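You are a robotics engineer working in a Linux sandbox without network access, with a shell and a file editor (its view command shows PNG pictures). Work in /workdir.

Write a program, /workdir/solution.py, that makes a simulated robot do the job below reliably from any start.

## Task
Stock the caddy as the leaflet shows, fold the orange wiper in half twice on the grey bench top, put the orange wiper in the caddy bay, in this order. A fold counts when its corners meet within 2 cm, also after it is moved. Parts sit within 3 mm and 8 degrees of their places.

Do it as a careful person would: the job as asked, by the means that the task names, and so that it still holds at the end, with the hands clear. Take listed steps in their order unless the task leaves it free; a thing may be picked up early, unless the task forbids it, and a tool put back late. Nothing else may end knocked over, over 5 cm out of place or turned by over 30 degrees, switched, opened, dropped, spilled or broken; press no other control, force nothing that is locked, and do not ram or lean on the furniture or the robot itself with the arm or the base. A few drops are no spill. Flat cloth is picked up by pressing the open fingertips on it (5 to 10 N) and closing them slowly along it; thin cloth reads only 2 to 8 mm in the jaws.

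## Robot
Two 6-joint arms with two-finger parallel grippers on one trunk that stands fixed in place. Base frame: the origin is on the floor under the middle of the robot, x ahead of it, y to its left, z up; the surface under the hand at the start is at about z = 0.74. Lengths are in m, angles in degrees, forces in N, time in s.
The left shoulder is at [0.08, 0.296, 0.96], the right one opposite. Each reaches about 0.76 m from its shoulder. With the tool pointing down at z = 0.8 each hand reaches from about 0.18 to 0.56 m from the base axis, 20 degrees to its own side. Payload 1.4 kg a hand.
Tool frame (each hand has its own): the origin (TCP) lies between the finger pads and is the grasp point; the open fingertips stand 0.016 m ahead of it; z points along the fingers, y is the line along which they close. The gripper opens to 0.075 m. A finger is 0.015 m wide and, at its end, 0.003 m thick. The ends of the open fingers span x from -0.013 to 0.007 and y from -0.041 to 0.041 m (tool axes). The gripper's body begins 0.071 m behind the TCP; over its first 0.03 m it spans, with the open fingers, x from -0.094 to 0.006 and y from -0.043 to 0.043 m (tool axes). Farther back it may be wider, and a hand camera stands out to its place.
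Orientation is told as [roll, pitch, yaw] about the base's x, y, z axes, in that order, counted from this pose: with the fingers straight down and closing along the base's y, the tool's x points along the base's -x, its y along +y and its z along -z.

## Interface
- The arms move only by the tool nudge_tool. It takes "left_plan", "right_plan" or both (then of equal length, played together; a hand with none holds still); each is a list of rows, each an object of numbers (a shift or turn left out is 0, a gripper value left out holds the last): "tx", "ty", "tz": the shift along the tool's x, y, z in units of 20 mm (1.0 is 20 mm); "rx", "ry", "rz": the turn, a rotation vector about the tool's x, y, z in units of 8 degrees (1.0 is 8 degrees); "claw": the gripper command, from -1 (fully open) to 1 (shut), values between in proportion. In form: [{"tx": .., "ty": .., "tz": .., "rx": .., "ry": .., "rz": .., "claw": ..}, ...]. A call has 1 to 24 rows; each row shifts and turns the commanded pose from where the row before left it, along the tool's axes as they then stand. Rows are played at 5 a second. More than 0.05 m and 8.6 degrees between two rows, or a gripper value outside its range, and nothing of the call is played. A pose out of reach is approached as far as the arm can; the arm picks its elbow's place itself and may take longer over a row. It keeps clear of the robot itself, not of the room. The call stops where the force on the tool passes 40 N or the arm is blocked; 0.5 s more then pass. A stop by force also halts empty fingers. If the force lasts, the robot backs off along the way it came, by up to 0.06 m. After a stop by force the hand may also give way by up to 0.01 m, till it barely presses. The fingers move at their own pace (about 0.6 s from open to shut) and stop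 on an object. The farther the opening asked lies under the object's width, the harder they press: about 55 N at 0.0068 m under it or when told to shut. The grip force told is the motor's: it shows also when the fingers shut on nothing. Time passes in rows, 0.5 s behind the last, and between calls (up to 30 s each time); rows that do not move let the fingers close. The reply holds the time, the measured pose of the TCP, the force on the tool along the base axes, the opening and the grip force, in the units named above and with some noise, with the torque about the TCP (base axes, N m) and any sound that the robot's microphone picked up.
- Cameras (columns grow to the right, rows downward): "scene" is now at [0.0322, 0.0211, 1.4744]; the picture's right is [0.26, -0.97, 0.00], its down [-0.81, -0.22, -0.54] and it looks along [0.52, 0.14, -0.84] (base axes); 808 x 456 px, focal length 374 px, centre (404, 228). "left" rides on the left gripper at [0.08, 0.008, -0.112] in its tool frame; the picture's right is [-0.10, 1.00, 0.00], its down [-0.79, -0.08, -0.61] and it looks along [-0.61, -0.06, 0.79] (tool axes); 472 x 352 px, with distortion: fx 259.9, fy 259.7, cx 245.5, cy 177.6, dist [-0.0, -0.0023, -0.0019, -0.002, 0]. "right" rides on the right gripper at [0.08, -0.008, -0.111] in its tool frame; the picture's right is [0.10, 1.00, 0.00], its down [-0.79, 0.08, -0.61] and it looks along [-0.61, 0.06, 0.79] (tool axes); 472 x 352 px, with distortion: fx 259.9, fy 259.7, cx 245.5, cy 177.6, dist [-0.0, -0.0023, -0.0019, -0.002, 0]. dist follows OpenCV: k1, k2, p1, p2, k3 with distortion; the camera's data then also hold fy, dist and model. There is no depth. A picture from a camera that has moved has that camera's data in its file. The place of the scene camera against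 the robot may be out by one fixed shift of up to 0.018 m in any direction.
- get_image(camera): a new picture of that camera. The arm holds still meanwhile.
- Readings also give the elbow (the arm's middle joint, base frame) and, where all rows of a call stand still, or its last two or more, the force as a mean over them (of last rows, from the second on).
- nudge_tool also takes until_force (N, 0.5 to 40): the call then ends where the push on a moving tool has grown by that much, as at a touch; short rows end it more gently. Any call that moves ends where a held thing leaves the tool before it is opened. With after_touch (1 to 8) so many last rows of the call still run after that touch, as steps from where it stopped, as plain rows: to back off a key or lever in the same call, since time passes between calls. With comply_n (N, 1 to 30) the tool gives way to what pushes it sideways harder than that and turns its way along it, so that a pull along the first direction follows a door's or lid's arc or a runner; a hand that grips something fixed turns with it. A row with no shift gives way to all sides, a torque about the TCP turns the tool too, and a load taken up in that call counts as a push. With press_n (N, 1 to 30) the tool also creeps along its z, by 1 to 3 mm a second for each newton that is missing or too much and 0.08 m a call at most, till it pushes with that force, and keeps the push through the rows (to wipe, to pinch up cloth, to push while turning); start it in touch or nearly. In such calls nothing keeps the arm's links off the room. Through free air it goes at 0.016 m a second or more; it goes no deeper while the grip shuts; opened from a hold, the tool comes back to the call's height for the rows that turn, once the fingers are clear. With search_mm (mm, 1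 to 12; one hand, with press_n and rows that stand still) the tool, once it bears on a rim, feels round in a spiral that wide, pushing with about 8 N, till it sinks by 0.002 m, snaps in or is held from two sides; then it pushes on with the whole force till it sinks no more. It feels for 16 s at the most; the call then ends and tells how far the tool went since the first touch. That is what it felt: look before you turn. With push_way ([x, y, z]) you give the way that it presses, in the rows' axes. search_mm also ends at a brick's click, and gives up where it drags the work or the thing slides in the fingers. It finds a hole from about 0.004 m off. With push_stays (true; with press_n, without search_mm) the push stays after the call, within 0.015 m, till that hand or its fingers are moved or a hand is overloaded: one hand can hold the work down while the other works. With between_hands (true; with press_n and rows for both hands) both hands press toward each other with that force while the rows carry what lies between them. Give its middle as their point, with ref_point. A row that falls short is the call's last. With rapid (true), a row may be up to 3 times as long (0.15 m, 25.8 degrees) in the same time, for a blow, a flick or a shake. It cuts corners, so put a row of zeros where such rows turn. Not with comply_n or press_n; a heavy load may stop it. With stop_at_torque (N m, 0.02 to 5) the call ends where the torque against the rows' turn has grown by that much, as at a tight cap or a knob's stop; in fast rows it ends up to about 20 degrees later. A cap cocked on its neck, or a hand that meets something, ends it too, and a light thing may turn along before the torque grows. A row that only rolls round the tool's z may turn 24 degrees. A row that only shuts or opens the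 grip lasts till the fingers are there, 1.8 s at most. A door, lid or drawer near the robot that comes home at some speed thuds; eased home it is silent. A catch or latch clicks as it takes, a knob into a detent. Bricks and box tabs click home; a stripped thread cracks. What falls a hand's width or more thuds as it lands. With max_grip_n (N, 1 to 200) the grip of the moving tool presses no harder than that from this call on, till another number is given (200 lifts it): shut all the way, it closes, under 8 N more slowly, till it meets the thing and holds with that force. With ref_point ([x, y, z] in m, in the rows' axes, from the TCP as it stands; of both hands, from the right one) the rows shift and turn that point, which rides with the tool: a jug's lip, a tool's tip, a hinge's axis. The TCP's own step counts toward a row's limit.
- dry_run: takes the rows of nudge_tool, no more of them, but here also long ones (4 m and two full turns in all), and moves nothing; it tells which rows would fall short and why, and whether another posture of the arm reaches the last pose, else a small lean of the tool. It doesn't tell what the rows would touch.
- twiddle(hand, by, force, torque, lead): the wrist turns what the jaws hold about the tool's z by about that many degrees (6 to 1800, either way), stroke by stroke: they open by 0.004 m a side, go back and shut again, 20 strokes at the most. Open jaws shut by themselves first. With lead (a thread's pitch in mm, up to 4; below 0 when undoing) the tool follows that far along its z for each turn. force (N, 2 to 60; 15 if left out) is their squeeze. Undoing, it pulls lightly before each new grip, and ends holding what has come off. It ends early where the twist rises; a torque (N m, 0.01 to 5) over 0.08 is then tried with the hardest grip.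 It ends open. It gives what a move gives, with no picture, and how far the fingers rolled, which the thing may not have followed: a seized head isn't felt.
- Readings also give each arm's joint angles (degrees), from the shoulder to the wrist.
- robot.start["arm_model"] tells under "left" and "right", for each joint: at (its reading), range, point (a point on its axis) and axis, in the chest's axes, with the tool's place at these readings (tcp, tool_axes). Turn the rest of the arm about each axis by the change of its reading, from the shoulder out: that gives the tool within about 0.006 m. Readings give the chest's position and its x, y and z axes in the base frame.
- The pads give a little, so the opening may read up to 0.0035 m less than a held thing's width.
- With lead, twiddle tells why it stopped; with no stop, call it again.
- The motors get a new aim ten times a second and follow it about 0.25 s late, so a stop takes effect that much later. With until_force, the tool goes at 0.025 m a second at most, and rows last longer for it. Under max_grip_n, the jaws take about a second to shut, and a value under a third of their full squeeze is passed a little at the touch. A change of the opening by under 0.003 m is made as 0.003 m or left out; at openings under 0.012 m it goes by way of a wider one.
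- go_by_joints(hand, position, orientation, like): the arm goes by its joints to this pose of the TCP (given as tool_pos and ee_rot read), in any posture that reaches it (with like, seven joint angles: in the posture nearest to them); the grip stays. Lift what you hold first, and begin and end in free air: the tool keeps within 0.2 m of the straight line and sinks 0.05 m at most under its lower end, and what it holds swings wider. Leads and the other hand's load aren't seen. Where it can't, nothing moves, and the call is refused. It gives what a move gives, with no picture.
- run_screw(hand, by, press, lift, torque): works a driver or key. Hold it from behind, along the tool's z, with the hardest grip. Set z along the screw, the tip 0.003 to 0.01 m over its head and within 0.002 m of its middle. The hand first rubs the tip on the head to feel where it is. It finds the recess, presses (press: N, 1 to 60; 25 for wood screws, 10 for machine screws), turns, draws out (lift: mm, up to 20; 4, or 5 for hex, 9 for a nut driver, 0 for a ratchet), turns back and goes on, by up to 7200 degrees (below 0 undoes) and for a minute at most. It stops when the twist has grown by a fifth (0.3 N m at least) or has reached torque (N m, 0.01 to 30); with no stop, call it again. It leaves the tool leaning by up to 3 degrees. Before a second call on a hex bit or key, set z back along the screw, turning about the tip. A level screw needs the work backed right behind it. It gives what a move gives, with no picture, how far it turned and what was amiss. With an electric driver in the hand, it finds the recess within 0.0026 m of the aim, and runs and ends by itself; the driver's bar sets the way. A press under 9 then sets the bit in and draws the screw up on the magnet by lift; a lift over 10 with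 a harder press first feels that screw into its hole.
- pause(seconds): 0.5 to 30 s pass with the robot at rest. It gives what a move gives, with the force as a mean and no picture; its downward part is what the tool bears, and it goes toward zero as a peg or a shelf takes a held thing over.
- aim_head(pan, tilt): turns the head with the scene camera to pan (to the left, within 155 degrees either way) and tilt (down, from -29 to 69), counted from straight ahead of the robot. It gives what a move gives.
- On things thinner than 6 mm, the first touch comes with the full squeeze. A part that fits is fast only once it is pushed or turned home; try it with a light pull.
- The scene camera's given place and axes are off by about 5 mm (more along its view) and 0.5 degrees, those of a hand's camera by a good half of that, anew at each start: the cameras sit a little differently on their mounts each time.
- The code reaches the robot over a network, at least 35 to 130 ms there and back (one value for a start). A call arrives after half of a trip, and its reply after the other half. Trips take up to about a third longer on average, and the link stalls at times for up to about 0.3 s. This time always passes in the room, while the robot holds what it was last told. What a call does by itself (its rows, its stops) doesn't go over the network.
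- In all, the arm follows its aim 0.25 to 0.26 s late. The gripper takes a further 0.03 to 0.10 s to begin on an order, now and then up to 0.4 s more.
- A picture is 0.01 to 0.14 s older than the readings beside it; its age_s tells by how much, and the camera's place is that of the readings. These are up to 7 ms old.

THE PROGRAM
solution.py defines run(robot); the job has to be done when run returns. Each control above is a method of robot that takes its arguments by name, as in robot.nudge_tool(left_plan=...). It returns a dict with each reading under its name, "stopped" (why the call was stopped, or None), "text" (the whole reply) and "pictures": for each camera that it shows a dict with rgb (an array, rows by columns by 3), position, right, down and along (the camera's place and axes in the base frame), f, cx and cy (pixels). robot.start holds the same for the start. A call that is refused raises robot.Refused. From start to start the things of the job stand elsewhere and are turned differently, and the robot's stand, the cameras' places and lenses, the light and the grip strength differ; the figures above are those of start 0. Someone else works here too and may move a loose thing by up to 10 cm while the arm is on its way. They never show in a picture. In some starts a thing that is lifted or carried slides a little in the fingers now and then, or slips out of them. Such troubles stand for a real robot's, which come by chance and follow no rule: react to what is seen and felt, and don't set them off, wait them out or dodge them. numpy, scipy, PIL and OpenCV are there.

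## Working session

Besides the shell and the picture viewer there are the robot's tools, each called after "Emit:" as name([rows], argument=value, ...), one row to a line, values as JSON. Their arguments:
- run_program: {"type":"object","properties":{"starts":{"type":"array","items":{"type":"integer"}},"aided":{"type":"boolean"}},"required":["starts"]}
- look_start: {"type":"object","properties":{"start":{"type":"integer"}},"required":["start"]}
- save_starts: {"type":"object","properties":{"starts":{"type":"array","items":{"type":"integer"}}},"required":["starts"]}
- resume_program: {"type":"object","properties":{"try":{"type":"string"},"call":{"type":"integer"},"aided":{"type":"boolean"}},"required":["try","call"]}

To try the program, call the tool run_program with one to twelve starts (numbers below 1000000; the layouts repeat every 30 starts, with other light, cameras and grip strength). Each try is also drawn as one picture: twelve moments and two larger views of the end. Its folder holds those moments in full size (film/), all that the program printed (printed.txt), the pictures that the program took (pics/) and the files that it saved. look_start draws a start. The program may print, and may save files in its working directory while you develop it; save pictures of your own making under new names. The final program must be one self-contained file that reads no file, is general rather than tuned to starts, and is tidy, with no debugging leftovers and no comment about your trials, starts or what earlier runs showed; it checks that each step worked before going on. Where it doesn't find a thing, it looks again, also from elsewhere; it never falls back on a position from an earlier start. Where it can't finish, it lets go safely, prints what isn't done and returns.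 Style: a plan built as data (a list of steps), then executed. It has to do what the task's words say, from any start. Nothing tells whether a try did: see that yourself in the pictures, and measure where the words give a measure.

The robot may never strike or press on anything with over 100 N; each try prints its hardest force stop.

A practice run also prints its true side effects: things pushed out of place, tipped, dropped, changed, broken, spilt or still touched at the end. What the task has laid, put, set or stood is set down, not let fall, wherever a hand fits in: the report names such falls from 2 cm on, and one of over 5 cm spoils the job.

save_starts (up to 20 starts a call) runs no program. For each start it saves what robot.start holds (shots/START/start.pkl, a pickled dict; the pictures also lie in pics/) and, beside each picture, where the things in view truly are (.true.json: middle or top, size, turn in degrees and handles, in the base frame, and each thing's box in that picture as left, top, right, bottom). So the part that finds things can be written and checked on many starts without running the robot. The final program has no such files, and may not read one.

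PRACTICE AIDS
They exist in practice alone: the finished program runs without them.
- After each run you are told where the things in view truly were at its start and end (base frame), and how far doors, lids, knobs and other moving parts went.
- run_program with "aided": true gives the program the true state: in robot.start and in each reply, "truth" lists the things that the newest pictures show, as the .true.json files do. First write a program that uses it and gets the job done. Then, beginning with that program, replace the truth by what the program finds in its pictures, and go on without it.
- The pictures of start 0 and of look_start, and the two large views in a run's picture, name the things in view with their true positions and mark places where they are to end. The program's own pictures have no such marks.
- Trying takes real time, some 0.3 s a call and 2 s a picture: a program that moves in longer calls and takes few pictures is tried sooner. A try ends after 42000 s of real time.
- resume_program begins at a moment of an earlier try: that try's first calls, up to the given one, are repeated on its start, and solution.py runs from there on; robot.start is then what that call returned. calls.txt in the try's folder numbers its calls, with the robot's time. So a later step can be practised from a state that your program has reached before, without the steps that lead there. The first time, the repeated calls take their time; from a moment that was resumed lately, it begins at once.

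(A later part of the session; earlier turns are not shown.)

```bash
cd /workdir/dev; cat src/45_survey.py src/50_stocking.py
```

```text
# ---------------------------------------------------------------- surveying the bench

PART_HAND = "left"
PART_CHART = Chart((0.14, -0.45), (0.90, 0.62), 0.002)
CLOSE_BY, GOOD_MATCH = 0.40, 0.42
# The merit of a sighting that will do for a part known to be there, of two that will do for any part, and of one.
LIKELY, FAIR, CERTAIN = 0.6, 0.7, 0.85


def bench_edge(view, starts, way):
    """How far the bench reaches along a way from a row of points, up to its dark trim or to what hides it."""
    steps = np.arange(0, 0.45, 0.002)
    light = np.median(view.sample(view.project(starts[:, None] + steps[:, None] * way), brightness(view.rgb)[..., 0]), 0)
    return steps[np.r_[light[:-3] - light[3:] > 0.25, True].argmax() + 2]


def find_leaflet(view, caddy):
    """The pose of the pale board that leans back behind the caddy."""
    edge = [(0, y, 0) for y in np.linspace(-0.19, 0.19, 16)] + [(0, y, z) for y in (-0.21, 0.21) for z in np.linspace(0.015, 0.07, 5)]
    outward = np.array([(0, 0, -0.007)] * 16 + [(0, -0.008, 0)] * 5 + [(0, 0.008, 0)] * 5)
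    places = (Chart((0.15, -0.25), (0.40, 0.2), 0.006).points(BENCH_Z) + caddy[:3, 3]).reshape(-1, 1, 3)
    light, best = brightness(view.smooth)[..., 0], (-np.inf, None)
    for heading in range(-24, 25, 3):
        axes = Rotation.from_euler("yz", [LEAFLET_LEAN, heading], degrees=True).as_matrix()
        inner, outer = (view.sample(view.project(places + (edge + side * outward) @ axes.T), light) for side in (-1, 1))
        scores = (np.clip(inner - outer, -0.1, 0.3) + np.clip(inner - brightness(bench_colour(view)), -0.3, 0.2)).mean(1)
        best = max(best, (scores.max(), pose_of(places[scores.argmax(), 0], axes)), key=lambda each: each[0])
    return best[1]


def find_room(view, arms):
    """The caddy, the bench's front edge, the wall beside it and the leaflet, from a scene picture."""
    caddy = find_caddy(view)
    if caddy is None:
        raise Trouble("the caddy is not seen")
    x, y = caddy[:2, 3]
    beside = Chart((x - 0.1, y + 0.2), (x + 0.3, y + 0.2), 0.01).points(BENCH_Z)[:, 0]
    before = Chart((x - 0.1, y - 0.4), (x - 0.1, y + 0.3), 0.01).points(BENCH_Z)[0]
    return Room(arms, caddy, x - 0.095 - bench_edge(view, before, level(180)), y + 0.204 + bench_edge(view, beside, level(90)), find_leaflet(view, caddy))


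def open_places(view, room):
    """The chart's points on whatever a part could rest on, and which of them the view is good for."""
    places = PART_CHART.points(0.0)
    places[..., 2] = room.floor(places)
    eye, local = (carry(np.linalg.inv(room.leaflet), each) for each in (view.eye, places))
    on_board = eye + (local - eye) * (eye[0] / np.minimum(eye[0] - local[..., :1], -1e-6))
    behind = (local[..., 0] > -0.005) & (box_distance(on_board, *LEAFLET_BOX) < 0.005)
    near = view.tool is None or np.linalg.norm(places - view.eye, axis=-1) < CLOSE_BY
    return places, (places[..., 0] > room.front - 0.025) & (places[..., 1] < room.wall) & ~behind & near


def likely_parts(maps, kind, places, allowed, lying, hidden):
    """The few places where a kind fits a view best, standing or lying."""
    pivot = 0.3 * kind.heights[2]
    pivots = places + UP * (kind.radius if lying else pivot)
    painted = maps.view.sample(maps.view.project(pivots), maps[kind.paint]) > 0.3
    cells = np.argwhere(allowed & ndimage.binary_dilation(painted, iterations=3))
    cells = cells[::1 + len(cells) // (3000 if lying else 20000)]
    if not len(cells):
        return []
    axes, pivots = level(np.arange(0, 360, 15)) if lying else [UP], pivots[tuple(cells.T)]
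    scores = np.array([match_part(maps, kind, pivots - pivot * axis, axis, hidden) for axis in axes])
    parts = []
    while len(parts) < 4 and scores.max() > 0.2:
        turn, best = np.unravel_index(scores.argmax(), scores.shape)
        parts.append(Part(kind, pivots[best] - pivot * axes[turn], axes[turn]))
        scores[:, np.linalg.norm(pivots - pivots[best], axis=1) < 0.012] = 0
    return parts


def find_parts(view, room, kinds):
    """Those of the kinds that a view shows; what fits best is taken first and is not taken for anything else."""
    maps, (places, allowed) = paints_of(view), open_places(view, room)
    found = {kind: part for kind, part in room.parts.items() if kind not in kinds}
    for lying in (False, True):
        hidden = cover(view, found.values())
        options = [part for kind in kinds if kind not in found for part in likely_parts(maps, kind, places, allowed, lying, hidden)]
        while options:
            scores = [match_part(maps, part.kind, part.foot[None], part.axis, hidden)[0] for part in options]
            best = options[np.argmax(scores)]
            dbg('find', view.n, lying, best.kind.name, best.foot, round(max(scores), 2))  #dbg
            if max(scores) < GOOD_MATCH:
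                break
            found[best.kind] = best
            hidden = cover(view, found.values(), grow=1)
            options = [part for part in options if part.kind != best.kind and best.distance(part.middle) > 0]
    return {kind: found[kind] for kind in kinds if kind in found}


def hidden_for(view, room, part):
    """A test for a part's points that a view does not show: behind nearer parts or fingers, or within the deck."""
    ahead = [other for other in room.parts.values() if other.kind != part.kind
             and np.linalg.norm(other.foot - view.eye) < np.linalg.norm(part.foot - view.eye)]
    covered = cover(view, ahead)

    def hidden(points):
        below = np.maximum(DECK_Z + 0.001 - points[..., 2:], 0) / (view.eye[2] - points[..., 2:])
        return covered(points) | ((below[..., 0] > 0) & (room.floor(points + below * (view.eye - points)) == DECK_Z))

    return hidden


def shows(view, room, part):
    """Whether enough of a part's place is in a hand's picture to tell if the part is there."""
    return np.linalg.norm(part.foot - view.eye) < CLOSE_BY and hidden_for(view, room, part)(part_outline(part, view)[0]).mean() < 0.45


def sight_part(view, room, part, within):
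    """A resting part as a hand's picture shows it near its place, and the merit of that sighting."""
    hidden, upright = hidden_for(view, room, part), part.tilt < 45
    shifts = Chart((-within,) * 2, (within,) * 2, 0.001 if upright else 0.002).points(0).reshape(-1, 3)
    axes = [UP] if upright else level(heading_of(part.axis) + np.arange(-20, 21, 5))
    rough, score = best_match(paints_of(view), part, shifts, axes, hidden, part.kind.length / 3)
    height = BAY_Z if part.seated else room.floor(rough.middle) + (0 if upright else part.kind.radius)
    slack = np.radians(3 if part.seated or not upright else 0.3)

    def prior(each):
        return np.r_[(each.foot[2] - height) / 0.0008, (each.axis[:2] if upright else each.axis[2:]) / slack,
                     (each.middle - part.middle)[:2] / (within / 2.5)]

    seen, share = max((fit_part(view, start, hidden, prior) for start in (part, rough)), key=lambda fit: fit[1] - 0.01 * np.sum(prior(fit[0]) ** 2))
    dbg_part('sight', view, room, seen, score, share)  #dbg
    return replace(seen, sure=True), (share + 0.3 * score) * (score > 0.05)


def in_sight(pose, points):
    """Which points a hand's camera sees from close by and clear of the fingers."""
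    local = carry(np.linalg.inv(pose), points) - CAMERA_PLACE
    slope, aside = (local[:, :2] / np.maximum(local[:, 2:], 1e-3)).T
    return (np.abs(slope + 0.38) < 0.22) & (np.abs(aside) < 0.6) & (np.linalg.norm(local, axis=1) < CLOSE_BY - 0.03)


def look_at(rig, room, targets, eyes):
    """A slanting picture from close by of the first target and of as many others as may be, from a new place; or None."""
    def merit(pose):
        eye = carry(pose, CAMERA_PLACE)
        return (in_sight(pose, targets).sum() - gap(rig.arms[PART_HAND].pose, pose)[1] / 40 - 25 * max(unit(eye - targets[0])[2] - 0.82, 0)
                - 5 * sum(np.linalg.norm(eye - earlier) < 0.07 for earlier in eyes))

    pose = max(viewpoints(room, PART_HAND, targets[0]), default=None, key=merit)
    if pose is not None:
        travel(rig, room, {PART_HAND: pose}, height=BENCH_Z + 0.16, rest=1)
        eyes.append(carry(pose, CAMERA_PLACE))
        return rig.look(PART_HAND)


def missing_kinds(room):
    return [kind for kind in KINDS if kind not in room.parts and not (room.held and room.held.kind == kind)]


def inspect_parts(rig, room):
    """Look from close by at the parts that are not sure, and forget those that do not show."""
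    eyes, failures, glimpsed = [], [], set()
    while unsure := sorted((part for part in room.parts.values() if not part.sure), key=lambda part: part.foot[0]):
        view = look_at(rig, room, np.array([part.middle for part in unsure]), eyes)
        for part in filter(partial(shows, view, room), unsure) if view else ():
            seen, merit = sight_part(view, room, part, 0.004 if part.seated else 0.016)
            if merit > CERTAIN or merit > FAIR and (part.kind in glimpsed or part.seated):
                room.parts[part.kind] = seen if not part.seated else replace(part, sure=True)
            elif merit > FAIR:
                glimpsed.add(part.kind)
        if not room.parts[unsure[0].kind].sure:
            failures.append(unsure[0].kind)
            if failures.count(unsure[0].kind) == 3:
                del room.parts[unsure[0].kind]


def search_bench(rig, room):
    """Go over the bench with the hand's camera as long as parts are missing."""
    unseen = Chart((room.front + 0.04, -0.15), (room.caddy[0, 3] + 0.3, room.wall - 0.06), 0.07).points(BENCH_Z).reshape(-1, 3)
    unseen = unseen[np.argsort(np.linalg.norm(unseen - room.last_hold, axis=1))]
    while missing_kinds(room) and len(unseen):
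        view, unseen = look_at(rig, room, unseen, []), unseen[1:]
        if view:
            unseen = unseen[~in_sight(view.tool, unseen)]
            for kind, part in find_parts(view, room, missing_kinds(room)).items():
                seen, merit = sight_part(view, room, part, 0.004)
                if merit > FAIR and shows(view, room, part):
                    room.parts[kind] = replace(seen, sure=merit > CERTAIN + 0.15)
            inspect_parts(rig, room)


def resight_caddy(rig, room):
    """Put the caddy's place right by a look at its deck from close by."""
    middle = np.mean([kind.socket for kind in KINDS], 0)
    view = look_at(rig, room, carry(room.caddy, [middle] + [kind.socket for kind in KINDS]), [])
    held = [room.held.moved(view.tool)] if view and room.held else []
    sighting = view and sight_deck(view, room.caddy, 20, cover(view, [*held, *room.parts.values()]))
    if sighting:
        heading = heading_of(sighting.caddy[:3, 0])
        place = view.on_plane(view.project(carry(sighting.caddy, middle)), DECK_Z) - carry(turn_about_z(heading), middle)
        room.shift_caddy(caddy_pose(*place[:2], heading))


def survey_room(rig, room):
    """Look over the whole bench anew and find every part; those that sit in the caddy go with it."""
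    park(rig, room)
    view = rig.look("scene")
    seen = find_room(view, rig.arms)
    room.leaflet = seen.leaflet
    if (np.array(gap(room.caddy, seen.caddy)) > (0.005, 1.2)).any():
        room.shift_caddy(seen.caddy)
        resight_caddy(rig, room)
    shifts = Chart((-0.008,) * 2, (0.008,) * 2, 0.002).points(0).reshape(-1, 3)
    for part in room.parts.values():
        part.sure = part.seated or best_match(paints_of(view), part, shifts, [part.axis], hidden_for(view, room, part))[1] > GOOD_MATCH
    inspect_parts(rig, room)
    room.parts |= find_parts(view, room, missing_kinds(room))
    inspect_parts(rig, room)
    search_bench(rig, room)
    room.just_surveyed = True
# ---------------------------------------------------------------- stocking the caddy

PART_GRIP = 20.0
# Where a part's axis crosses the pads, in the tool's frame: well inside, near the rear corner, near the front corner.
PAD_POINTS = np.array([(-0.003, 0, 0.004), (0.001, 0, 0.011), (-0.006, 0, 0.012)])
TOOL_Y = np.array([0.0, 1.0, 0.0])
TAKING_GAP, LEAVING_GAP, OVER, CLEAR, DETOUR = 0.012, 0.008, 0.032, 0.105, 25.0
# Where a part is aimed, beside its socket as seen, in one try after another.
FEELING_ROUND = np.array([0, 0, 2, 2, 2, 3.5, 3.5, 3.5, 0])[:, None] / 1000 * level(np.array([0, 0, 0, 120, 240, 60, 180, 300, 0]))


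@dataclass
class Way:
    """How the hand comes to a part's place: how the part lies in the tool's frame and where the tool's y points.

    The hand comes straight down from a height, and to that height from above and behind.
    It stops short where the fingers would meet the floor.
    """

    held: Part
    across: np.ndarray = None
    height: float = OVER
    short: float = 0.0
    cost: float = np.inf

    def pose(self, place, rise=0.0):
        return shifted(place.frame(self.across) @ np.linalg.inv(self.held.frame(TOOL_Y)), (self.short + rise) * UP)

    def clear_of(self, place):
        pose = self.pose(place)
        return shifted(pose, backing(pose[:3, :3]))


def backing(axes):
    """The shift from a part's place to above all parts, so far back that the hand's camera shows the place."""
    lean = np.degrees(np.arccos(np.clip(-axes[..., 2:, 2], -1, 1)))
    return CLEAR * UP - unit(axes[..., 2] * [1, 1, 0]) * 0.003 * np.clip(lean - 20, 0, 45)


def width_held(held):
    """The part's width where its axis passes nearest to the pads' middle."""
    height = (PAD_POINTS[0] - held.foot) @ held.axis
    return 2 * held.kind.radius_at(min(height - 0.006, held.kind.length - 0.001))


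def grips_for(kind, plain=False):
    """The ways in which a part may lie in the tool's frame, and what each costs."""
    height = np.clip(kind.shoulder - 0.007, 0.037, 0.058)
    spots = [(height, PAD_POINTS[0], 0), (height, PAD_POINTS[1], 5), (height, PAD_POINTS[2], 5)]
    if kind.radii[-2] > 0.007 and kind.length > kind.shoulder:
        spots.append((kind.length - 0.002, PAD_POINTS[2], 15))
    grips = [(Part(kind, point - height * axis, axis), cost + (angle / 40) ** 2)
             for height, point, cost in spots[:1 if plain else None] for angle in range(-140, 141, 5)
             for axis in [-np.array([np.sin(np.radians(angle)), 0, np.cos(np.radians(angle))])]]
    return [held for held, _ in grips], np.array([cost for _, cost in grips])


def strain(arm, points, axes):
    """A cost that grows toward the ends of an arm's reach and has no bound beyond them."""
    spare, angle = arm.leeway(points, axes)
    costs = sum(weight * np.maximum(1 - left / wanted, 0) ** 2 for weight, left, wanted in ((8, spare, 0.04), (20, spare, 0.015), (20, angle, 10)))
    return np.where((spare > 0.003) & (angle > 1), costs, np.inf)


def ways_to(room, place, grips, play):
    """For each grip the cheapest way to a place, with the jaws open by a play."""
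    kind, arm = place.kind, room.arms[PART_HAND]
    across = level(np.arange(0, 360, 6)) @ place.frame()[:3, :3].T
    poses = place.frame(across) @ np.linalg.inv([held.frame(TOOL_Y) for held in grips])[:, None]
    points, axes = poses[..., :3, 3], poses[..., :3, :3]
    sunk = room.floor(place.middle) - (points + tip_in(axes))[..., 2] + (kind.radius + 0.003) * np.abs(axes[..., 2, 1])
    grip, spin = np.nonzero((axes[..., 2, 2] < -0.15) & (sunk < (0.012 if room.held else 0.0005)) & (strain(arm, points, axes) < np.inf))
    sunk = np.maximum(sunk[grip, spin], 0)
    points, axes, widths = points[grip, spin] + sunk[:, None] * UP, axes[grip, spin], np.array([width_held(held) for held in grips])[grip]
    near = replace(room, parts={each: part for each, part in room.parts.items() if each != kind and np.linalg.norm(part.foot - place.foot) < 0.25})
    load = place.foot + np.linspace(kind.radius, kind.length - 0.006, 4)[:, None] * place.axis

    def cost_at(shifts, loaded=True):
        gaps = np.zeros(len(points))
        for width in np.unique(widths.round(4)):
            some = widths.round(4) == width
            middles, radii = arm_balls(PART_HAND, (points + shifts)[some], axes[some], width + play)
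            gaps[some] = near.clearance((middles, radii + 0.004 * (radii > 0.0075)))
        if loaded:
            gaps = np.minimum(gaps, near.distance(load + (shifts + 0 * points)[:, None]).min(1) - kind.radius)
        return 30 * np.maximum(1 - gaps / 0.007, 0) ** 2 + 30000 * np.maximum(0.001 - gaps, 0) + strain(arm, points + shifts, axes)

    back, ways = backing(axes), [Way(held) for held in grips]
    rising = [np.maximum(cost_at((2 * OVER * UP + back) / 3), cost_at((OVER * UP + 2 * back) / 3)), 2 + np.maximum(cost_at(0.06 * UP), cost_at(0.09 * UP))]
    costs = ((solve_arm(PART_HAND, points, axes)[0][:, 5] / 70) ** 4 + 2000 * sunk + np.maximum(cost_at(0, False), cost_at(OVER * UP))
             + 0.5 * np.maximum(cost_at(back), np.min(rising, 0)))
    for k, (cost, steep) in enumerate(zip(costs, np.argmin(rising, 0))):
        if cost < min(ways[grip[k]].cost, 170 if room.held else 90):
            ways[grip[k]] = Way(grips[grip[k]], across[spin[k]], (OVER, 0.09)[steep], sunk[k], cost)
    return ways


def costs_to(room, place, grips):
    return np.array([way.cost for way in ways_to(room, place, grips, LEAVING_GAP if place.seated else TAKING_GAP)])


def spare_places(room, kind, lying):
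    """Free places for a part at several distances from the arm, standing and, if asked, lying."""
    points = Chart((room.front + 0.05, room.caddy[1, 3] - 0.05), (0.6, room.wall - 0.08), 0.01).points(0.0).reshape(-1, 3)
    points[:, 2] = room.floor(points)
    free = room.distance(points + 0.015 * UP, but=kind)
    reach, places = np.linalg.norm((points - arm_root(PART_HAND))[:, :2], axis=1), []
    for wanted in (0.3, 0.38, 0.46, 0.54):
        best = (np.minimum(free, 0.09) - np.abs(reach - wanted)).argmax()
        if free[best] > 0.035:
            places.append(Part(kind, points[best]))
        if lying and free[best] > 0.055 and wanted < 0.5:
            outward = heading_of(points[best] - arm_root(PART_HAND))
            places += [Part(kind, points[best] + kind.radius * UP - axis * kind.length / 2, axis) for axis in level(outward + np.arange(0, 360, 90))]
    return places


def plan_leg(room, kind):
    """The way to take a part, unless it is held, and where to put it: into its socket, or down for a better grip."""
    seat, part = kind.seat(room.caddy), room.parts.get(kind)
    for plain in (True, False):
        grips, own = ([room.held], 0) if room.held else grips_for(kind, plain)
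        takes = [Way(room.held, cost=0.0)] if room.held else ways_to(room, part, grips, TAKING_GAP)
        costs = own + np.array([way.cost for way in takes])
        totals = costs + costs_to(room, seat, grips)
        dbg('direct', kind.name, plain, round(costs.min(), 1), round(totals.min(), 1))  #dbg
        if totals.min() < (np.inf if room.held else 45 if plain else 70):
            return takes[totals.argmin()], seat, totals.min()
    if np.isinf(costs.min()):
        return None, None, np.inf
    lying = room.held.axis[2] > -0.5 if room.held else part.tilt > 45
    places, (every, dear) = [seat] + spare_places(room, kind, lying), grips_for(kind)
    table = np.array([costs_to(room, place, every) for place in places])
    legs, to_go = DETOUR + (table[:, None] + table + dear).min(-1), np.r_[0, [np.inf] * (len(places) - 1)]
    for _ in range(2):
        to_go = np.minimum(to_go, (legs + to_go).min(1))
    totals = costs + (np.array([costs_to(room, place, grips) for place in places]) if room.held else table) + to_go[:, None]
    place, grip = np.unravel_index(totals.argmin(), totals.shape)
    dbg('detour', kind.name, places[place].foot, places[place].axis, round(totals.min(), 1))  #dbg
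    return takes[grip], places[place], totals.min()


def sight_held(view, held):
    """How the held part lies in the tool's frame, by the hand's picture; it may have slid downward in the jaws."""
    hidden, maps, part = cover(view), paints_of(view), held.moved(view.tool)
    across, pivot = view.tool[:3, 1], (PAD_POINTS[0] - held.foot) @ held.axis
    fits = []
    for start in (part, best_match(maps, part, np.outer(np.arange(-0.012, 0.025, 0.002), -UP), [part.axis], hidden)[0]):
        def prior(each):
            shift = each.foot - start.foot + pivot * (each.axis - start.axis)
            return np.r_[shift / [0.0012, 0.0012, 0.005], shift @ across / 0.001, (each.axis - start.axis) / 0.015]

        fitted, share = fit_part(view, start, hidden, prior)
        fits.append((share + match_part(maps, part.kind, fitted.foot[None], fitted.axis, hidden)[0] + 0.05 * (start is part), share, fitted))
    _, share, fitted = max(fits, key=lambda fit: fit[0])
    dbg_part('held', view, None, fitted, fits[0][0], fits[1][0], share, 1e3 * fitted.apart(part))  #dbg
    return fitted.moved(np.linalg.inv(view.tool)) if share > 0.5 else held


def sight_seat(view, room, search=0):
    """The held part's socket, put right across the line of sight by the rings that the hand's picture shows."""
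    kind, hidden = room.held.kind, cover(view, [room.held.moved(view.tool), *room.parts.values()])
    sighting = sight_deck(view, room.caddy, 0, hidden) or search and sight_deck(view, room.caddy, search, hidden)
    mouth, off = carry(room.caddy, kind.socket), np.zeros(3)
    if sighting and sighting.marks >= 60:
        off, sight = carry(sighting.caddy, kind.socket) - mouth, unit(mouth - view.eye)
        off -= (off @ sight) * sight
    dbg('deck', view.n, sighting and sighting.marks, np.round(1e3 * off, 1))  #dbg
    astray = np.linalg.norm(off) > 0.005 if sighting else (~hidden(carry(room.caddy, ring_samples(32)[0]))).mean() > 0.6
    if search and astray and not room.just_surveyed:
        raise Trouble("the caddy is not where it was")
    return kind.seat(shifted(room.caddy, off))


def go(rig, *poses, **options):
    """Take the parts' hand through poses."""
    stopped = rig.move({PART_HAND: poses}, **options)
    if stopped:
        raise Trouble(f"a move was cut short ({stopped})")


def set_jaws(rig, opening, **options):
    rig.shift({PART_HAND: np.zeros(3)}, jaws={PART_HAND: opening}, rest=2, **options)


def resight(rig, room, part, within):
    """A part as the hand's camera shows it now, if it shows its place."""
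    view = rig.look(PART_HAND)
    seen, merit = sight_part(view, room, part, within) if shows(view, room, part) else (part, LIKELY)
    if merit < LIKELY:
        del room.parts[part.kind]
        raise Trouble(f"the {part.kind.name} is not where it should be")
    return seen


def pick_up(rig, room, part, way):
    """Come down on a part, sighted on the way, take it and lift it clear."""
    arm, kind, width = rig.arms[PART_HAND], part.kind, width_held(way.held)
    travel(rig, room, {PART_HAND: way.clear_of(part)}, BENCH_Z + 0.14, jaws={PART_HAND: width + TAKING_GAP}, rest=1)
    part = resight(rig, room, part, 0.008)
    go(rig, way.pose(part, way.height), way.pose(part, OVER), step=0.025, rest=1)
    part = resight(rig, room, part, 0.005)
    go(rig, way.pose(part, OVER - 0.008), way.pose(part), step=0.012)
    rig.settle({PART_HAND: way.pose(part)}, within=0.003, tries=1)
    held, room.last_hold = part.moved(np.linalg.inv(arm.pose)), part.foot
    set_jaws(rig, SHUT, max_grip_n=PART_GRIP)
    dbg('grip', kind.name, round(width, 4), arm.opening, np.round(1e3 * (held.foot - way.held.foot), 1))  #dbg
    del room.parts[kind]
    if not -0.0045 < arm.opening - width < 0.002:
        set_jaws(rig, width + TAKING_GAP)
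        raise Trouble(f"the fingers missed the {kind.name}")
    room.held = Part(kind, held.foot * [1, 0, 1], unit(held.axis * [1, 0, 1]))
    go(rig, way.pose(part, OVER), way.pose(part, way.height), way.clear_of(part), step=0.03)


def way_with_held(room, place):
    way = ways_to(room, place, [room.held], LEAVING_GAP if place.seated else TAKING_GAP)[0]
    if way.across is None:
        raise Trouble(f"the {place.kind.name} cannot be put down as it is held")
    return way


def sink(rig, room, way, seat):
    """Lower the held part from over its socket into it; where it meets the deck, lift it again and tell so."""
    def rise():
        return room.held.moved(rig.arms[PART_HAND].pose).foot[2] - seat.foot[2]

    go(rig, way.pose(seat, OVER - 0.002), way.pose(seat, OVER - 0.005), step=0.004)
    go(rig, way.pose(seat, OVER - 0.007), way.pose(seat, OVER - 0.009), step=0.004, touching=rise() < 0.023)
    dbg_sink('over', rig, room, seat)  #dbg
    go(rig, way.pose(seat, 0.011), step=0.004, touching=True)
    dbg_sink('in', rig, room, seat)  #dbg
    if rise() < 0.015:
        go(rig, way.pose(seat, -0.002), step=0.006, touching=True)
        dbg_sink('down', rig, room, seat)  #dbg
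    if rise() < 0.007:
        return True
    go(rig, way.pose(seat, OVER + 0.012), way.pose(seat, OVER), step=0.012, rest=1)
    return False


def put_down(rig, room, place):
    """Lower the held part to a place, sighting it and its socket on the way; let go and see that it is there."""
    kind = place.kind
    travel(rig, room, {PART_HAND: way_with_held(room, place).clear_of(place)}, BENCH_Z + 0.14, rest=1)
    view = rig.look(PART_HAND)
    room.held, room.last_hold = sight_held(view, room.held), place.foot
    place = sight_seat(view, room, search=30) if place.seated else place
    way = way_with_held(room, place)
    go(rig, way.pose(place, way.height), way.pose(place, OVER), step=0.02, rest=1)
    for aside in FEELING_ROUND:
        view = rig.look(PART_HAND)
        way.held = room.held = sight_held(view, room.held)
        if not place.seated:
            go(rig, way.pose(place, 0.008), step=0.008)
            go(rig, way.pose(place, -0.002), step=0.004, touching=True)
            break
        place = sight_seat(view, room)
        if sink(rig, room, way, replace(place, foot=place.foot + aside)):
            break
    else:
        go(rig, way.pose(place, way.height), way.clear_of(place), step=0.03)
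        set_aside(rig, room)
        raise Trouble(f"the {kind.name} does not go into its socket")
    set_jaws(rig, width_held(room.held) + (LEAVING_GAP if place.seated else TAKING_GAP), touching=True)
    room.held, room.parts[kind], room.just_surveyed = None, replace(place, sure=True), False
    rig.move({PART_HAND: [way.pose(place, rise) for rise in (0.005, 0.012, 0.02, OVER)]}, touching=True)
    go(rig, way.pose(place, way.height), way.clear_of(place), step=0.03, rest=1)
    seen = resight(rig, room, room.parts[kind], 0.003 if place.seated else 0.012)
    if not place.seated:
        room.parts[kind] = seen


def set_aside(rig, room):
    """Put the held part down in the free place that the hand gets to best."""
    places = spare_places(room, room.held.kind, lying=True)
    put_down(rig, room, min(places, key=lambda place: costs_to(room, place, [room.held])[0]))


def stock(kind, rig, room):
    """Bring a part into its socket, by way of other places where one grip does not do."""
    for _ in range(4):
        if kind not in room.parts and not room.held:
            raise Trouble(f"the {kind.name} is not found")
        way, place, cost = plan_leg(room, kind)
        if np.isinf(cost):
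            raise Trouble(f"the hand finds no way with the {kind.name}")
        if not room.held:
            pick_up(rig, room, room.parts[kind], way)
        put_down(rig, room, place)
        if place.seated:
            return


def is_seated(kind, room):
    return kind in room.parts and room.parts[kind].seated


def regain_parts(rig, room):
    """After trouble: feel whether a part is still held, rise straight up and find everything anew."""
    arm = rig.arms[PART_HAND]
    if room.held:
        set_jaws(rig, SHUT, max_grip_n=PART_GRIP)
        if arm.opening < 0.007:
            room.held, room.last_hold = None, at_height(arm.point, BENCH_Z)
    if arm.point[2] < BENCH_Z + 0.12:
        rig.move({PART_HAND: [shifted(arm.pose, 0.04 * UP), shifted(arm.pose, backing(arm.pose[:3, :3]))]}, step=0.02)
    survey_room(rig, room)
```

```bash
cd /workdir/runs; grep -H "CATCH" 1[45]*/log.txt | cut -c1-150; cat ../dev/vs.py ../dev/full.py ../dev/D.sh ../dev/RR.sh; nproc
```

```text
152_start0/log.txt:[164s c14 t337.0] ST CATCH cap missed 1 [-61.   6.   9.  13.]
152_start0/log.txt:[206s c33 t361.3] ST CATCH cap missed 1 [-45.   0.  15.  19.]
152_start0/log.txt:[261s c53 t387.1] ST CATCH low missed 0 [ 6. 15. 26. 28.]
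152_start0/log.txt:[353s c73 t418.3] ST CATCH short missed 1 [-47.   2.   6.  19.]
import sys,glob,re,pickle,subprocess
# vs.py cols scale pattern offsets RUNGLOB... : views at the log lines that match (offsets from the last view then)
cols,S,pat,offs=sys.argv[1:5]; args=[]
for R in sys.argv[5:]:
    for d in sorted(glob.glob(f'../runs/{R}')):
        calls=[pickle.load(open(f,'rb'))['calls'] for f in sorted(glob.glob(d+'/v*.pkl'))]; ns=[]
        for l in open(d+'/log.txt'):
            if re.search(pat,l):
                c=int(re.match(r'\[\d+s c(\d+)',l)[1]); n=max(i for i,x in enumerate(calls) if x<=c); ns+=[str(n+int(o)) for o in offs.split(',')]
        if ns: args.append(d.split('/')[-1]+'/:'+','.join(ns))
print(args); subprocess.run(['python3','full.py',cols,S]+args)
import sys,glob,pickle,numpy as np,cv2
from lib import *
# full.py cols scale RUN:n,n : whole pictures upright with true corners
cols=int(sys.argv[1]); S=float(sys.argv[2]); ims=[]
for a in sys.argv[3:]:
    R,ns=a.split(':'); fs=sorted(glob.glob(f'../runs/{R}v*.pkl' if R.endswith('/') else f'../runs/{R}/v*.pkl'))
    for n in ns.split(','):
        if int(n)>=len(fs): continue
        n=max(min(int(n),len(fs)-1),-len(fs)); v=load_view(fs[int(n)]); im=v.rgb; w=v.truth.get('orange wiper'); c=v.project(np.array(w['own_corners'])) if w else []
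        if v.cam=='scene':
            m=v.project(np.array(w['centre'])).astype(int); im=cv2.resize(cv2.getRectSubPix(im,(236,176),tuple(map(float,m))),(472,352),interpolation=cv2.INTER_CUBIC); c=(c-m+[118,88])*2
        else: im=im[::-1,::-1]; c=np.array([471,351])-c if w else []
        im=cv2.resize(np.ascontiguousarray(im),None,fx=S,fy=S,interpolation=cv2.INTER_CUBIC); im=np.clip(im*1.2,0,255).astype(np.uint8)[...,::-1].copy(); cv2.putText(im,fs[int(n)].split('/')[-1][:-4],(2,14),0,0.5,(0,255,0))
        for k,p in enumerate(c): cv2.circle(im,tuple(int(x*S) for x in p),2,[(255,0,0),(0,255,0),(255,255,0),(255,0,255)][k],-1)
        ims.append(im)
while len(ims)%cols: ims.append(ims[0]*0)
cv2.imwrite('../view/v.png',np.vstack([np.hstack(ims[i:i+cols]) for i in range(0,len(ims),cols)]))
#!/bin/bash
# digest of the newest run(s)
cd /workdir/runs; for d in $(ls -d [0-9]*_* | sort -n | tail -${1:-1}); do echo "== $d $(ls $d/v*.pkl | wc -l) views"; grep -E "ST |\] closed \[|Error|Trouble|PLIES" $d/log.txt | sed -E 's/^\[[0-9]+s (c[0-9]+) t[0-9.]+\]/\1/' | cut -c1-150; done
#!/bin/bash
# RR.sh N : outcome digest of the last N runs
cd /workdir/runs; for R in $(ls -d $1_*); do echo -n "$R: "; python3 - $R <<'PY'
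import re,sys
out=[];err=''
for l in open(sys.argv[1]+'/log.txt'):
    m=re.match(r'\[\d+s c(\d+) t([\d.]+)\] (.*)',l)
    if not m: continue
    c,t,x=m.groups()
    e=re.match(r'# (\w+) fold1 err \[([\d. e-]+)\] all ([\d.]+)',x)
    if e: err={'fold1':'/'.join(str(round(1e3*float(v))) for v in e[2].split()),'fold2':str(round(1e3*float(e[3]))),'align':'/'.join(str(round(1e3*float(v))) for v in e[2].split()),**dict.fromkeys(('stow','tidy','bay'),str(round(1e3*float(e[3]))))}.get(e[1],'')
    if x.startswith('TROUBLE'): out.append('!'+' '.join(x.split()[2:])[-22:].replace(' ','_'))
    if x.startswith('RESULT'):
        _,n,ok=x.split()[:3]; out.append(n+(f'({err})' if err else '')+('+' if ok=='True' else '-')+(f'c{c}' if ok=='True' else ''))
print(' '.join(out),'t',t)
PY
done
2
```

```bash
cd /workdir/dev; grep -n "^def cover" -A32 src/25_things.py; grep -n "^def calibrate" -B2 -A40 src/30_deck.py; grep -n "^def park_pose" -A6 src/*.py;  grep -n "^def fit_scene_camera" -A22 src/30_deck.py
```

```text
269-
270-
271:def calibrate(rig, room):
272-    """Show the deck to both hands' cameras and fit the arms; returns the caddy's pose."""
273-    sightings = {}
274-    for hand in SIDE:
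275-        sightings[hand] = []
276-        for pose in deck_viewpoints(room, hand):
277-            travel(rig, room, {hand: pose}, height=BENCH_Z + 0.2, rest=1)
278-            sighting = sight_deck(rig.look(hand), room.caddy, search=50)
279-            if sighting and sighting.marks > 100:
280-                sightings[hand].append(sighting)
281-        travel(rig, room, {hand: park_pose(hand)}, height=BENCH_Z + 0.2)
282-        if len(sightings[hand]) < 6:
283-            raise Trouble(f"the {hand} hand's camera does not find the caddy's deck")
284-    return fit_arms(rig, sightings, room.caddy)
285-
286-
src/30_deck.py:240:def park_pose(hand):
src/30_deck.py-241-    return tool_pose([0.28, 0.33 * SIDE[hand], 1.15], 0, 55)
src/30_deck.py-242-
src/30_deck.py-243-
src/30_deck.py-244-def viewpoints(room, hand, target):
src/30_deck.py-245-    """Tool poses, well clear of everything, from which the hand's camera sees a point from close by."""
src/30_deck.py-246-    twist, lean, roll, distance, aside = np.array(list(product(
227:def fit_scene_camera(view, caddy, seen_caddy):
228-    """The correction that makes the scene camera see the caddy where the hands found it."""
229-    points, seen, normals = outline_marks(view, seen_caddy, blueness(view), 2)
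230-    points = carry(caddy, points)
231-    spread = np.repeat([0.009, np.radians(0.3)], 3)
232-
233-    def misses(values):
234-        pixels = view.project(points, view.given @ small_motion(values * spread))
235-        return np.r_[((pixels - seen) * normals).sum(1) / 1.5, values]
236-
237-    return small_motion(least_squares(misses, np.zeros(6), loss="soft_l1").x * spread)
238-
239-
240-def park_pose(hand):
241-    return tool_pose([0.28, 0.33 * SIDE[hand], 1.15], 0, 55)
242-
243-
244-def viewpoints(room, hand, target):
245-    """Tool poses, well clear of everything, from which the hand's camera sees a point from close by."""
246-    twist, lean, roll, distance, aside = np.array(list(product(
247-        range(-100, 101, 20), range(-15, 76, 15), (-40, -20, 0, 20, 40), np.arange(0.18, 0.4, 0.05), (-0.25, 0, 0.25)))).T
248-    axes = tool_axes(heading_of(target - arm_root(hand)) + twist, lean, roll)
249-    sights = unit(np.einsum("nij,jn->ni", axes, [0 * aside - 0.36, aside, 0 * aside + 0.93]))
```

```bash
cd /workdir/dev; python3 vs.py 4 0.8 'CATCH' -1,0 '152_*'; grep -n "def cover" -A30 src/*.py | cut -d- -f3- | head -50
```

```text
['152_start0/:3,4,9,10,15,16,22,23']
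src/35_parts.py:144:def cover(view, parts=(), grow=2, arms=True):
    """A test for points that lie outside a view, or in it where the robot or these parts show."""
    mask = np.zeros(view.rgb.shape[:2], np.uint8)
    solids = [np.r_[low, high] for rings in (rings_of(part, 18) for part in parts) for low, high in zip(rings, rings[1:])]
    if view.tool is not None:
        solids += [carry(view.tool, [(x, side * (view.opening / 2 + out), z) for z, far_x, thick in FINGER_SHAPE
                                     for x in (0.007, far_x) for out in (0, thick)]) for side in (-1, 1)]
        solids.append(carry(view.tool, list(product((-0.094, 0.008), (-0.06, 0.06), (-0.062, -0.1)))))
    else:
        solids.append(np.array(list(product(*zip(np.maximum(TRUNK[0], (0, -1, 0)), np.add(TRUNK[1], 0.005))))))
    for middles, radii in view.arms_in_view if arms else ():
        solids += list(middles[:, None] + (1.3 * radii[:, None, None] + 0.005) * level(np.arange(0, 360, 30)) @ view.pose[:3, :3].T)
    for solid in solids:
        if ((solid - view.eye) @ view.pose[:3, 2] > 0.01).all():
            cv2.fillConvexPoly(mask, cv2.convexHull(np.round(view.project(solid)).astype(np.int32)), 1)
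    mask = cv2.dilate(mask, np.ones((2 * grow + 1,) * 2, np.uint8))

    def hidden(points):
        pixels = view.project(points)
        return (view.sample(pixels, mask) > 0) | ~view.inside(pixels)

    return hidden
```

View /workdir/view/v.png

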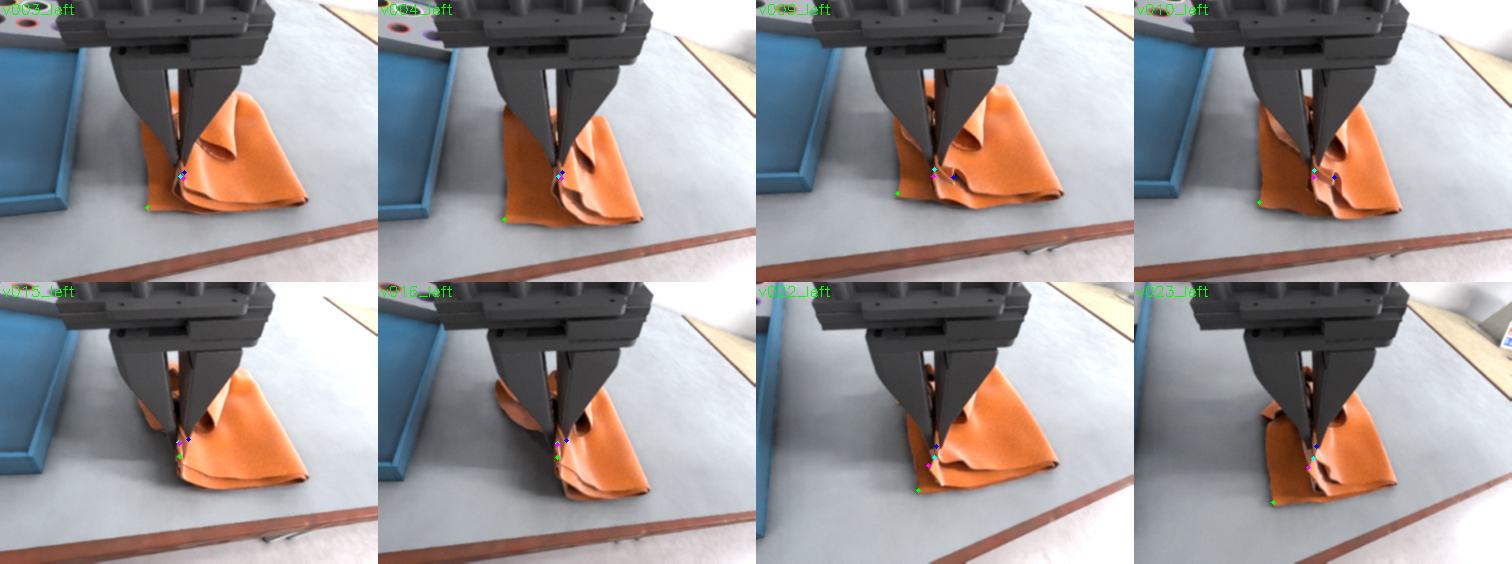

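```bash
cd /workdir/dev; cp src/66_folding.py old_66s.py; python3 - <<'EOF'
import re
p='src/66_folding.py'; s=open(p).read()
s=s.replace('''TAUT, GATHER_DEPTH = 0.003, {1: 0.032, 2: 0.036, 4: 0.038}
''','''TAUT = 0.003
# For a number of plies: how deep their edge is gathered, how high the finger on them stands, and the weight on the fingers.
GATHERS = {1: (0.032, 0.0014, 4.5), 2: (0.036, 0.0038, 4.5), 4: (0.038, 0.0055, 7.0)}
''')
s=re.sub(r'FLIPPING = .*\nEND_GAP, SHORT, OUTWARD, STOW_GAP = .*\n','''# Stretches of the way over the second fold, each with the hand's roll, turn and lean at its end.
FLIPPING = [([(0.26, 0.05), (0.23, 0.088), (0.173, 0.11), (0.121, 0.1)], (35, 30, 15)),
            ([(0.071, 0.067)], (50, 25, 10)),
            ([(0.038, 0.04), (0.02, 0.026), (0.012, 0.014)], (60, 0, 0))]
END_GAP, CREEP, STOW_GAP = 0.03, 0.006, 0.018
''',s)
s=s.replace('''    opening = GATHER_DEPTH[plies] + 0.008
    place = at_height(edge + (opening / 2 - 0.008) * inward, BENCH_Z + 0.0005 + 0.0008 * plies)
    return Pinch(place, inward, opening, inward * opening / 2, facing, rise=0.0024 * plies - 0.001, weight=4.5)
''','''    depth, rise, weight = GATHERS[plies]
    place = at_height(edge + (depth - 0.008) / 2 * inward, BENCH_Z + 0.0008 + 0.33 * rise)
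    return Pinch(place, inward, depth + 0.008, inward * (depth + 0.008) / 2, facing, rise=rise, weight=weight)
''')
a=s.index('def match_corners'); b=s.index('def side_edge')
s=s[:a]+'''def sight_plies(rig, room, outline, hands, plies):
    """For the folded cloth's near corners: the top ply's corner and the outline's tip, from close by."""
    hem, z = Hem.near(outline), room.floor(outline.middle) + 0.001 * plies
    corners = {hand: at_height(hem.corners[hand], z) for hand in hands}
    idle = None if "right" in hands else rig.arms["right"].balls
    hover_over(rig, room, choose_holds(room, corner_pleats(hem, corners), idle), 0.045, FULL_OPENING)
    return {hand: ply_corners(rig.look(hand), corner, np.array([hem.inward, SIDE[hand] * hem.along])) for hand, corner in corners.items()}


def match_corners(rig, room, outline):
    """Bring the top ply's near corners onto the ones that show below them, or that did so before."""
    hem = Hem.near(outline)
    for within in MATCHED:
        tops = {}
        for hand, (tops[hand], tip) in sight_plies(rig, room, outline, SIDE, 2).items():
            if hand not in room.lowest or np.linalg.norm(tip - tops[hand]) > 0.006:
                room.lowest[hand] = tip
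        shifts = {hand: room.lowest[hand] - top + 0.003 * hem.inward for hand, top in tops.items()}
        worst = max(np.linalg.norm(room.lowest[hand] - top) for hand, top in tops.items())
        dbg_plies(hem, WIPER_Z, tops, shifts, worst, room)  #dbg
        if worst < within:
            return
        if worst < 0.08 and within != MATCHED[-1]:
            move_corners(rig, room, choose_holds(room, corner_pleats(hem, tops)), shifts)
    raise Trouble("the wiper's corners do not meet")


def corners_apart(rig, room, outline):
    """How far the corners of the twice folded cloth lie apart, as far as they show or did so before."""
    top, tip = sight_plies(rig, room, outline, ["left"], 4)["left"]
    dbg_apart(room, outline, top, tip)  #dbg
    return pdist(np.array([top, tip, room.lowest.get("left", tip)])[:, :2]).max()


'''+s[b:]
a=s.index('def take_edge')
s=s[:a]+'''def rolled(axes, roll, turn=0, lean=0):
    """Axes of a hand that has rolled about the edge that it holds, its back toward the left, and then turned and leaned."""
    rolling = Rotation.from_rotvec(roll * level(heading_of(axes[:, 1]) + 90), degrees=True)
    return (Rotation.from_euler("zy", [turn, -lean], degrees=True) * rolling).as_matrix() @ axes


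def slip_off(rig, hand, opening):
    """Open a hand with its lower finger at rest, and draw it back, out from under the edge that it held."""
    rig.look(hand); ST('down')  #dbg
    _, across, ahead = rig.arms[hand].pose[:3, :3].T
    rig.shift({hand: opening / 2 * across * np.sign(across[2])}, jaws={hand: opening}, rest=2)
    rig.shift({hand: -0.06 * ahead}, step=0.012)


def stays_behind(view, edge):
    """Whether a ply still lies at an edge's near corner."""
    places = edge.corners["left"] + Chart((0.01, 0.012), (0.025, 0.022), 0.002).points(0)[..., :2] @ [edge.along, edge.inward]
    dbg_behind(view, places)  #dbg
    return view.sample(view.project(places), wiper_cover(view)).mean() > 0.4


def take_edge(rig, room, hand, edge, gap, plies):
    """Gather all plies of an edge at a gap from its near corner; tells the hand's axes and the gap as it came about."""
    for _ in range(4):
        pinch = gather(edge.corners["left"] + gap * edge.along, edge.inward, edge.along, plies)
        holds = choose_holds(room, {hand: [pinch]}, rig.arms[other(hand)].balls)
        hover_over(rig, room, holds, 0.04)
        seen = sight_corner(rig, hand, edge)
        ST('taking')  #dbg
        hold = close_on(rig, {hand: holds[hand].moved(pose_of(seen.middle - edge.middle))})[hand]
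        axes, tip, edge = {hand: rolled(hold.axes, 30 * SIDE[hand])}, hold.pinch.at(0), seen
        if not stays_behind(rig.look(hand), edge):
            return hold.axes, (tip - edge.corners["left"]) @ edge.along
        lead_wiper(rig, room, {hand: [tip + 0.025 * UP, tip + 0.012 * UP]}, axes, stiffness=hinged(edge.along))
        slip_off(rig, hand, 0.035)
    raise Trouble("the fingers do not catch all plies")


def fold_second(rig, room, outline):
    """Take the doubled cloth's right end and bring it over onto the left one."""
    goal = side_edge(outline, "left")
    axes, gap = take_edge(rig, room, "right", side_edge(outline, "right"), END_GAP, 2)
    for stations, angles in FLIPPING:
        track = goal.corners["left"] + (gap + CREEP) * goal.along + np.array(stations) @ [goal.inward, UP]
        lead_wiper(rig, room, {"right": track}, {"right": rolled(axes, *angles)}, stiffness=hinged(goal.along), step=0.02, rest=2)
        if stations is not FLIPPING[-1][0]:
            goal = sight_corner(rig, "right", goal, 0.03)
    rig.settle({"right": at_tip(track[-1], rig.arms["right"].pose[:3, :3])}, within=0.003, tries=1)
    dbg('aims', goal.corners["left"], track[-1], tips(rig))  #dbg
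    slip_off(rig, "right", 0.016)


def stow_wiper(rig, room, outline):
    """Hang the folded cloth from its open edge, close to its four corners, and lay it out in the bay from right to left."""
    edge = side_edge(outline, "left")
    axes, gap = take_edge(rig, room, "left", edge, STOW_GAP, 4)
    ST('closed')  #dbg
    corner = at_height(carry(room.caddy, BAY_MIDDLE + [-HALF_SIDE / 2, HALF_SIDE / 2, 0]), BAY_Z)
    place = Hem.running(corner, heading_of(room.caddy[:3, 0]), HALF_SIDE, mirrored=True)
    turn = heading_of(place.along) - heading_of(edge.along)
    track = place.corners["left"] + gap * place.along + np.array(INTO_BAY) @ [place.inward, UP, place.along]
    carry_wiper(rig, room, {"left": track[0]}, {"left": rolled(axes, 20, turn)}, stiffness=hinged(place.along))
    rig.look('scene'); rig.look('left'); W('hanging'); ST('hang')  #dbg
    lead_wiper(rig, room, {"left": track[1:]}, {"left": rolled(axes, 35, turn)}, stiffness=hinged(place.along), step=0.02)
    slip_off(rig, "left", 0.035)
    room.lowest = {}
'''
open(p,'w').write(s)
p='src/62_handling.py'; s=open(p).read()
s=s.replace('MOST_ROLL = 0.54\n','MOST_ROLL = 0.24\n')
s=s.replace('''        roll = np.cross(self.pinch.way, UP) * self.pinch.rise / np.clip(opening + 0.003, max(self.pinch.rise / MOST_ROLL, 0.016), max(self.pinch.opening, self.pinch.rise / MOST_ROLL))
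''','''        span = np.clip(opening + 0.003, 0.016, self.pinch.opening)
        roll = np.cross(self.pinch.way, UP) * min(self.pinch.rise / span, MOST_ROLL)
''')
open(p,'w').write(s)
p='src/45_survey.py'; s=open(p).read()
s=s.replace('''def survey_room(rig, room):''','''def follow_caddy(rig, room, view):
    """Take over the caddy's place where a scene picture shows that it has been moved."""
    seen = find_caddy(view)
    if seen is not None and (np.array(gap(room.caddy, seen)) > (0.005, 1.2)).any():
        dbg('CADDY MOVED', gap(room.caddy, seen))  #dbg
        room.shift_caddy(seen)
        resight_caddy(rig, room)


def survey_room(rig, room):''')
s=s.replace('''    seen = find_room(view, rig.arms)
    room.leaflet = seen.leaflet
    if (np.array(gap(room.caddy, seen.caddy)) > (0.005, 1.2)).any():
        room.shift_caddy(seen.caddy)
        resight_caddy(rig, room)
''','''    follow_caddy(rig, room, view)
    room.leaflet = find_leaflet(view, room.caddy)
''')
open(p,'w').write(s)
EOF
cat >> dbg.py <<'EOF'
def dbg_apart(room,outline,top,tip):
    c=W('_'); n=_D.n-1; low=room.lowest.get('left'); hem=Hem.near(outline)
    if c is None or not hasattr(_D,'ids'): dbg('APART',n,'tip',fmt((tip-top)[:2]),'low',low is not None and fmt((low-top)[:2])); return
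    c=c[_D.ids]; dbg('APART',n,'tip',fmt((tip-top)[:2]),'low',low is not None and fmt((low-top)[:2]),'toperr',fmt((top-c[3])[:2]),'true',*[fmt(p) for p in c[:3]-c[3]],'all',round(1e3*pdist(c).max()))
    dbg_save('stack',view=n,all=c,corner=hem.corners['left'],ways=np.array([hem.inward,hem.along]),top=top,tip=tip,low=low)
def dbg_behind(view,places):
    c=W('_'); dbg('BEHIND',view.n,round(float(view.sample(view.project(places), wiper_cover(view)).mean()),2),'' if c is None or not hasattr(_D,'ids') else np.round(1e3*(c[_D.ids,2]-BENCH_Z)))
EOF
grep -n "def find_caddy" -A28 src/30_deck.py
```

```text
49:def find_caddy(view):
50-    """The caddy's pose from a scene picture, or None."""
51-    blue = blueness(view)
52-    pixels = view.project(BENCH_CHART.points(BAY_Z))
53-    mask = (view.sample(pixels, blurred(blue, 1.0)) > 0.2) & view.inside(pixels)
54-    bay = largest_patch(ndimage.binary_opening(mask, np.ones((15, 15))))
55-    if bay.sum() * BENCH_CHART.cell**2 < 0.025:
56-        return None
57-    middle, _, heading = cv2.minAreaRect(BENCH_CHART.place(np.argwhere(bay)).astype(np.float32))
58-    heading = (heading + 45) % 90 - 45
59-    guess = np.r_[middle - BAY_MIDDLE[0] * level(heading)[:2], heading]
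60-    for reach in (8, 5, 3, 2):
61-        points, seen, normals = outline_marks(view, caddy_pose(*guess), blue, reach)
62-        if len(points) < 50:
63-            return None
64-        guess = least_squares(lambda v: ((view.project(carry(caddy_pose(*v), points)) - seen) * normals).sum(1),
65-                              guess, loss="cauchy", f_scale=reach / 4, x_scale=[0.01, 0.01, 1]).x
66-    return caddy_pose(*guess)
67-
68-
69-def ring_samples(count):
70-    """Points round the deck's coloured rings in the caddy's frame, outward directions, hues."""
71-    rings = [kind for kind in KINDS if kind.paint not in ("white", "black")]
72-    around = level(np.arange(count) * 360 / count)
73-    points = np.concatenate([kind.socket + kind.ring * around for kind in rings])
74-    return points, np.tile(around, (len(rings), 1)), np.repeat([PAINTS[kind.paint] for kind in rings], count, 0)
75-
76-
77-def search_deck(view, camera, reach):
```

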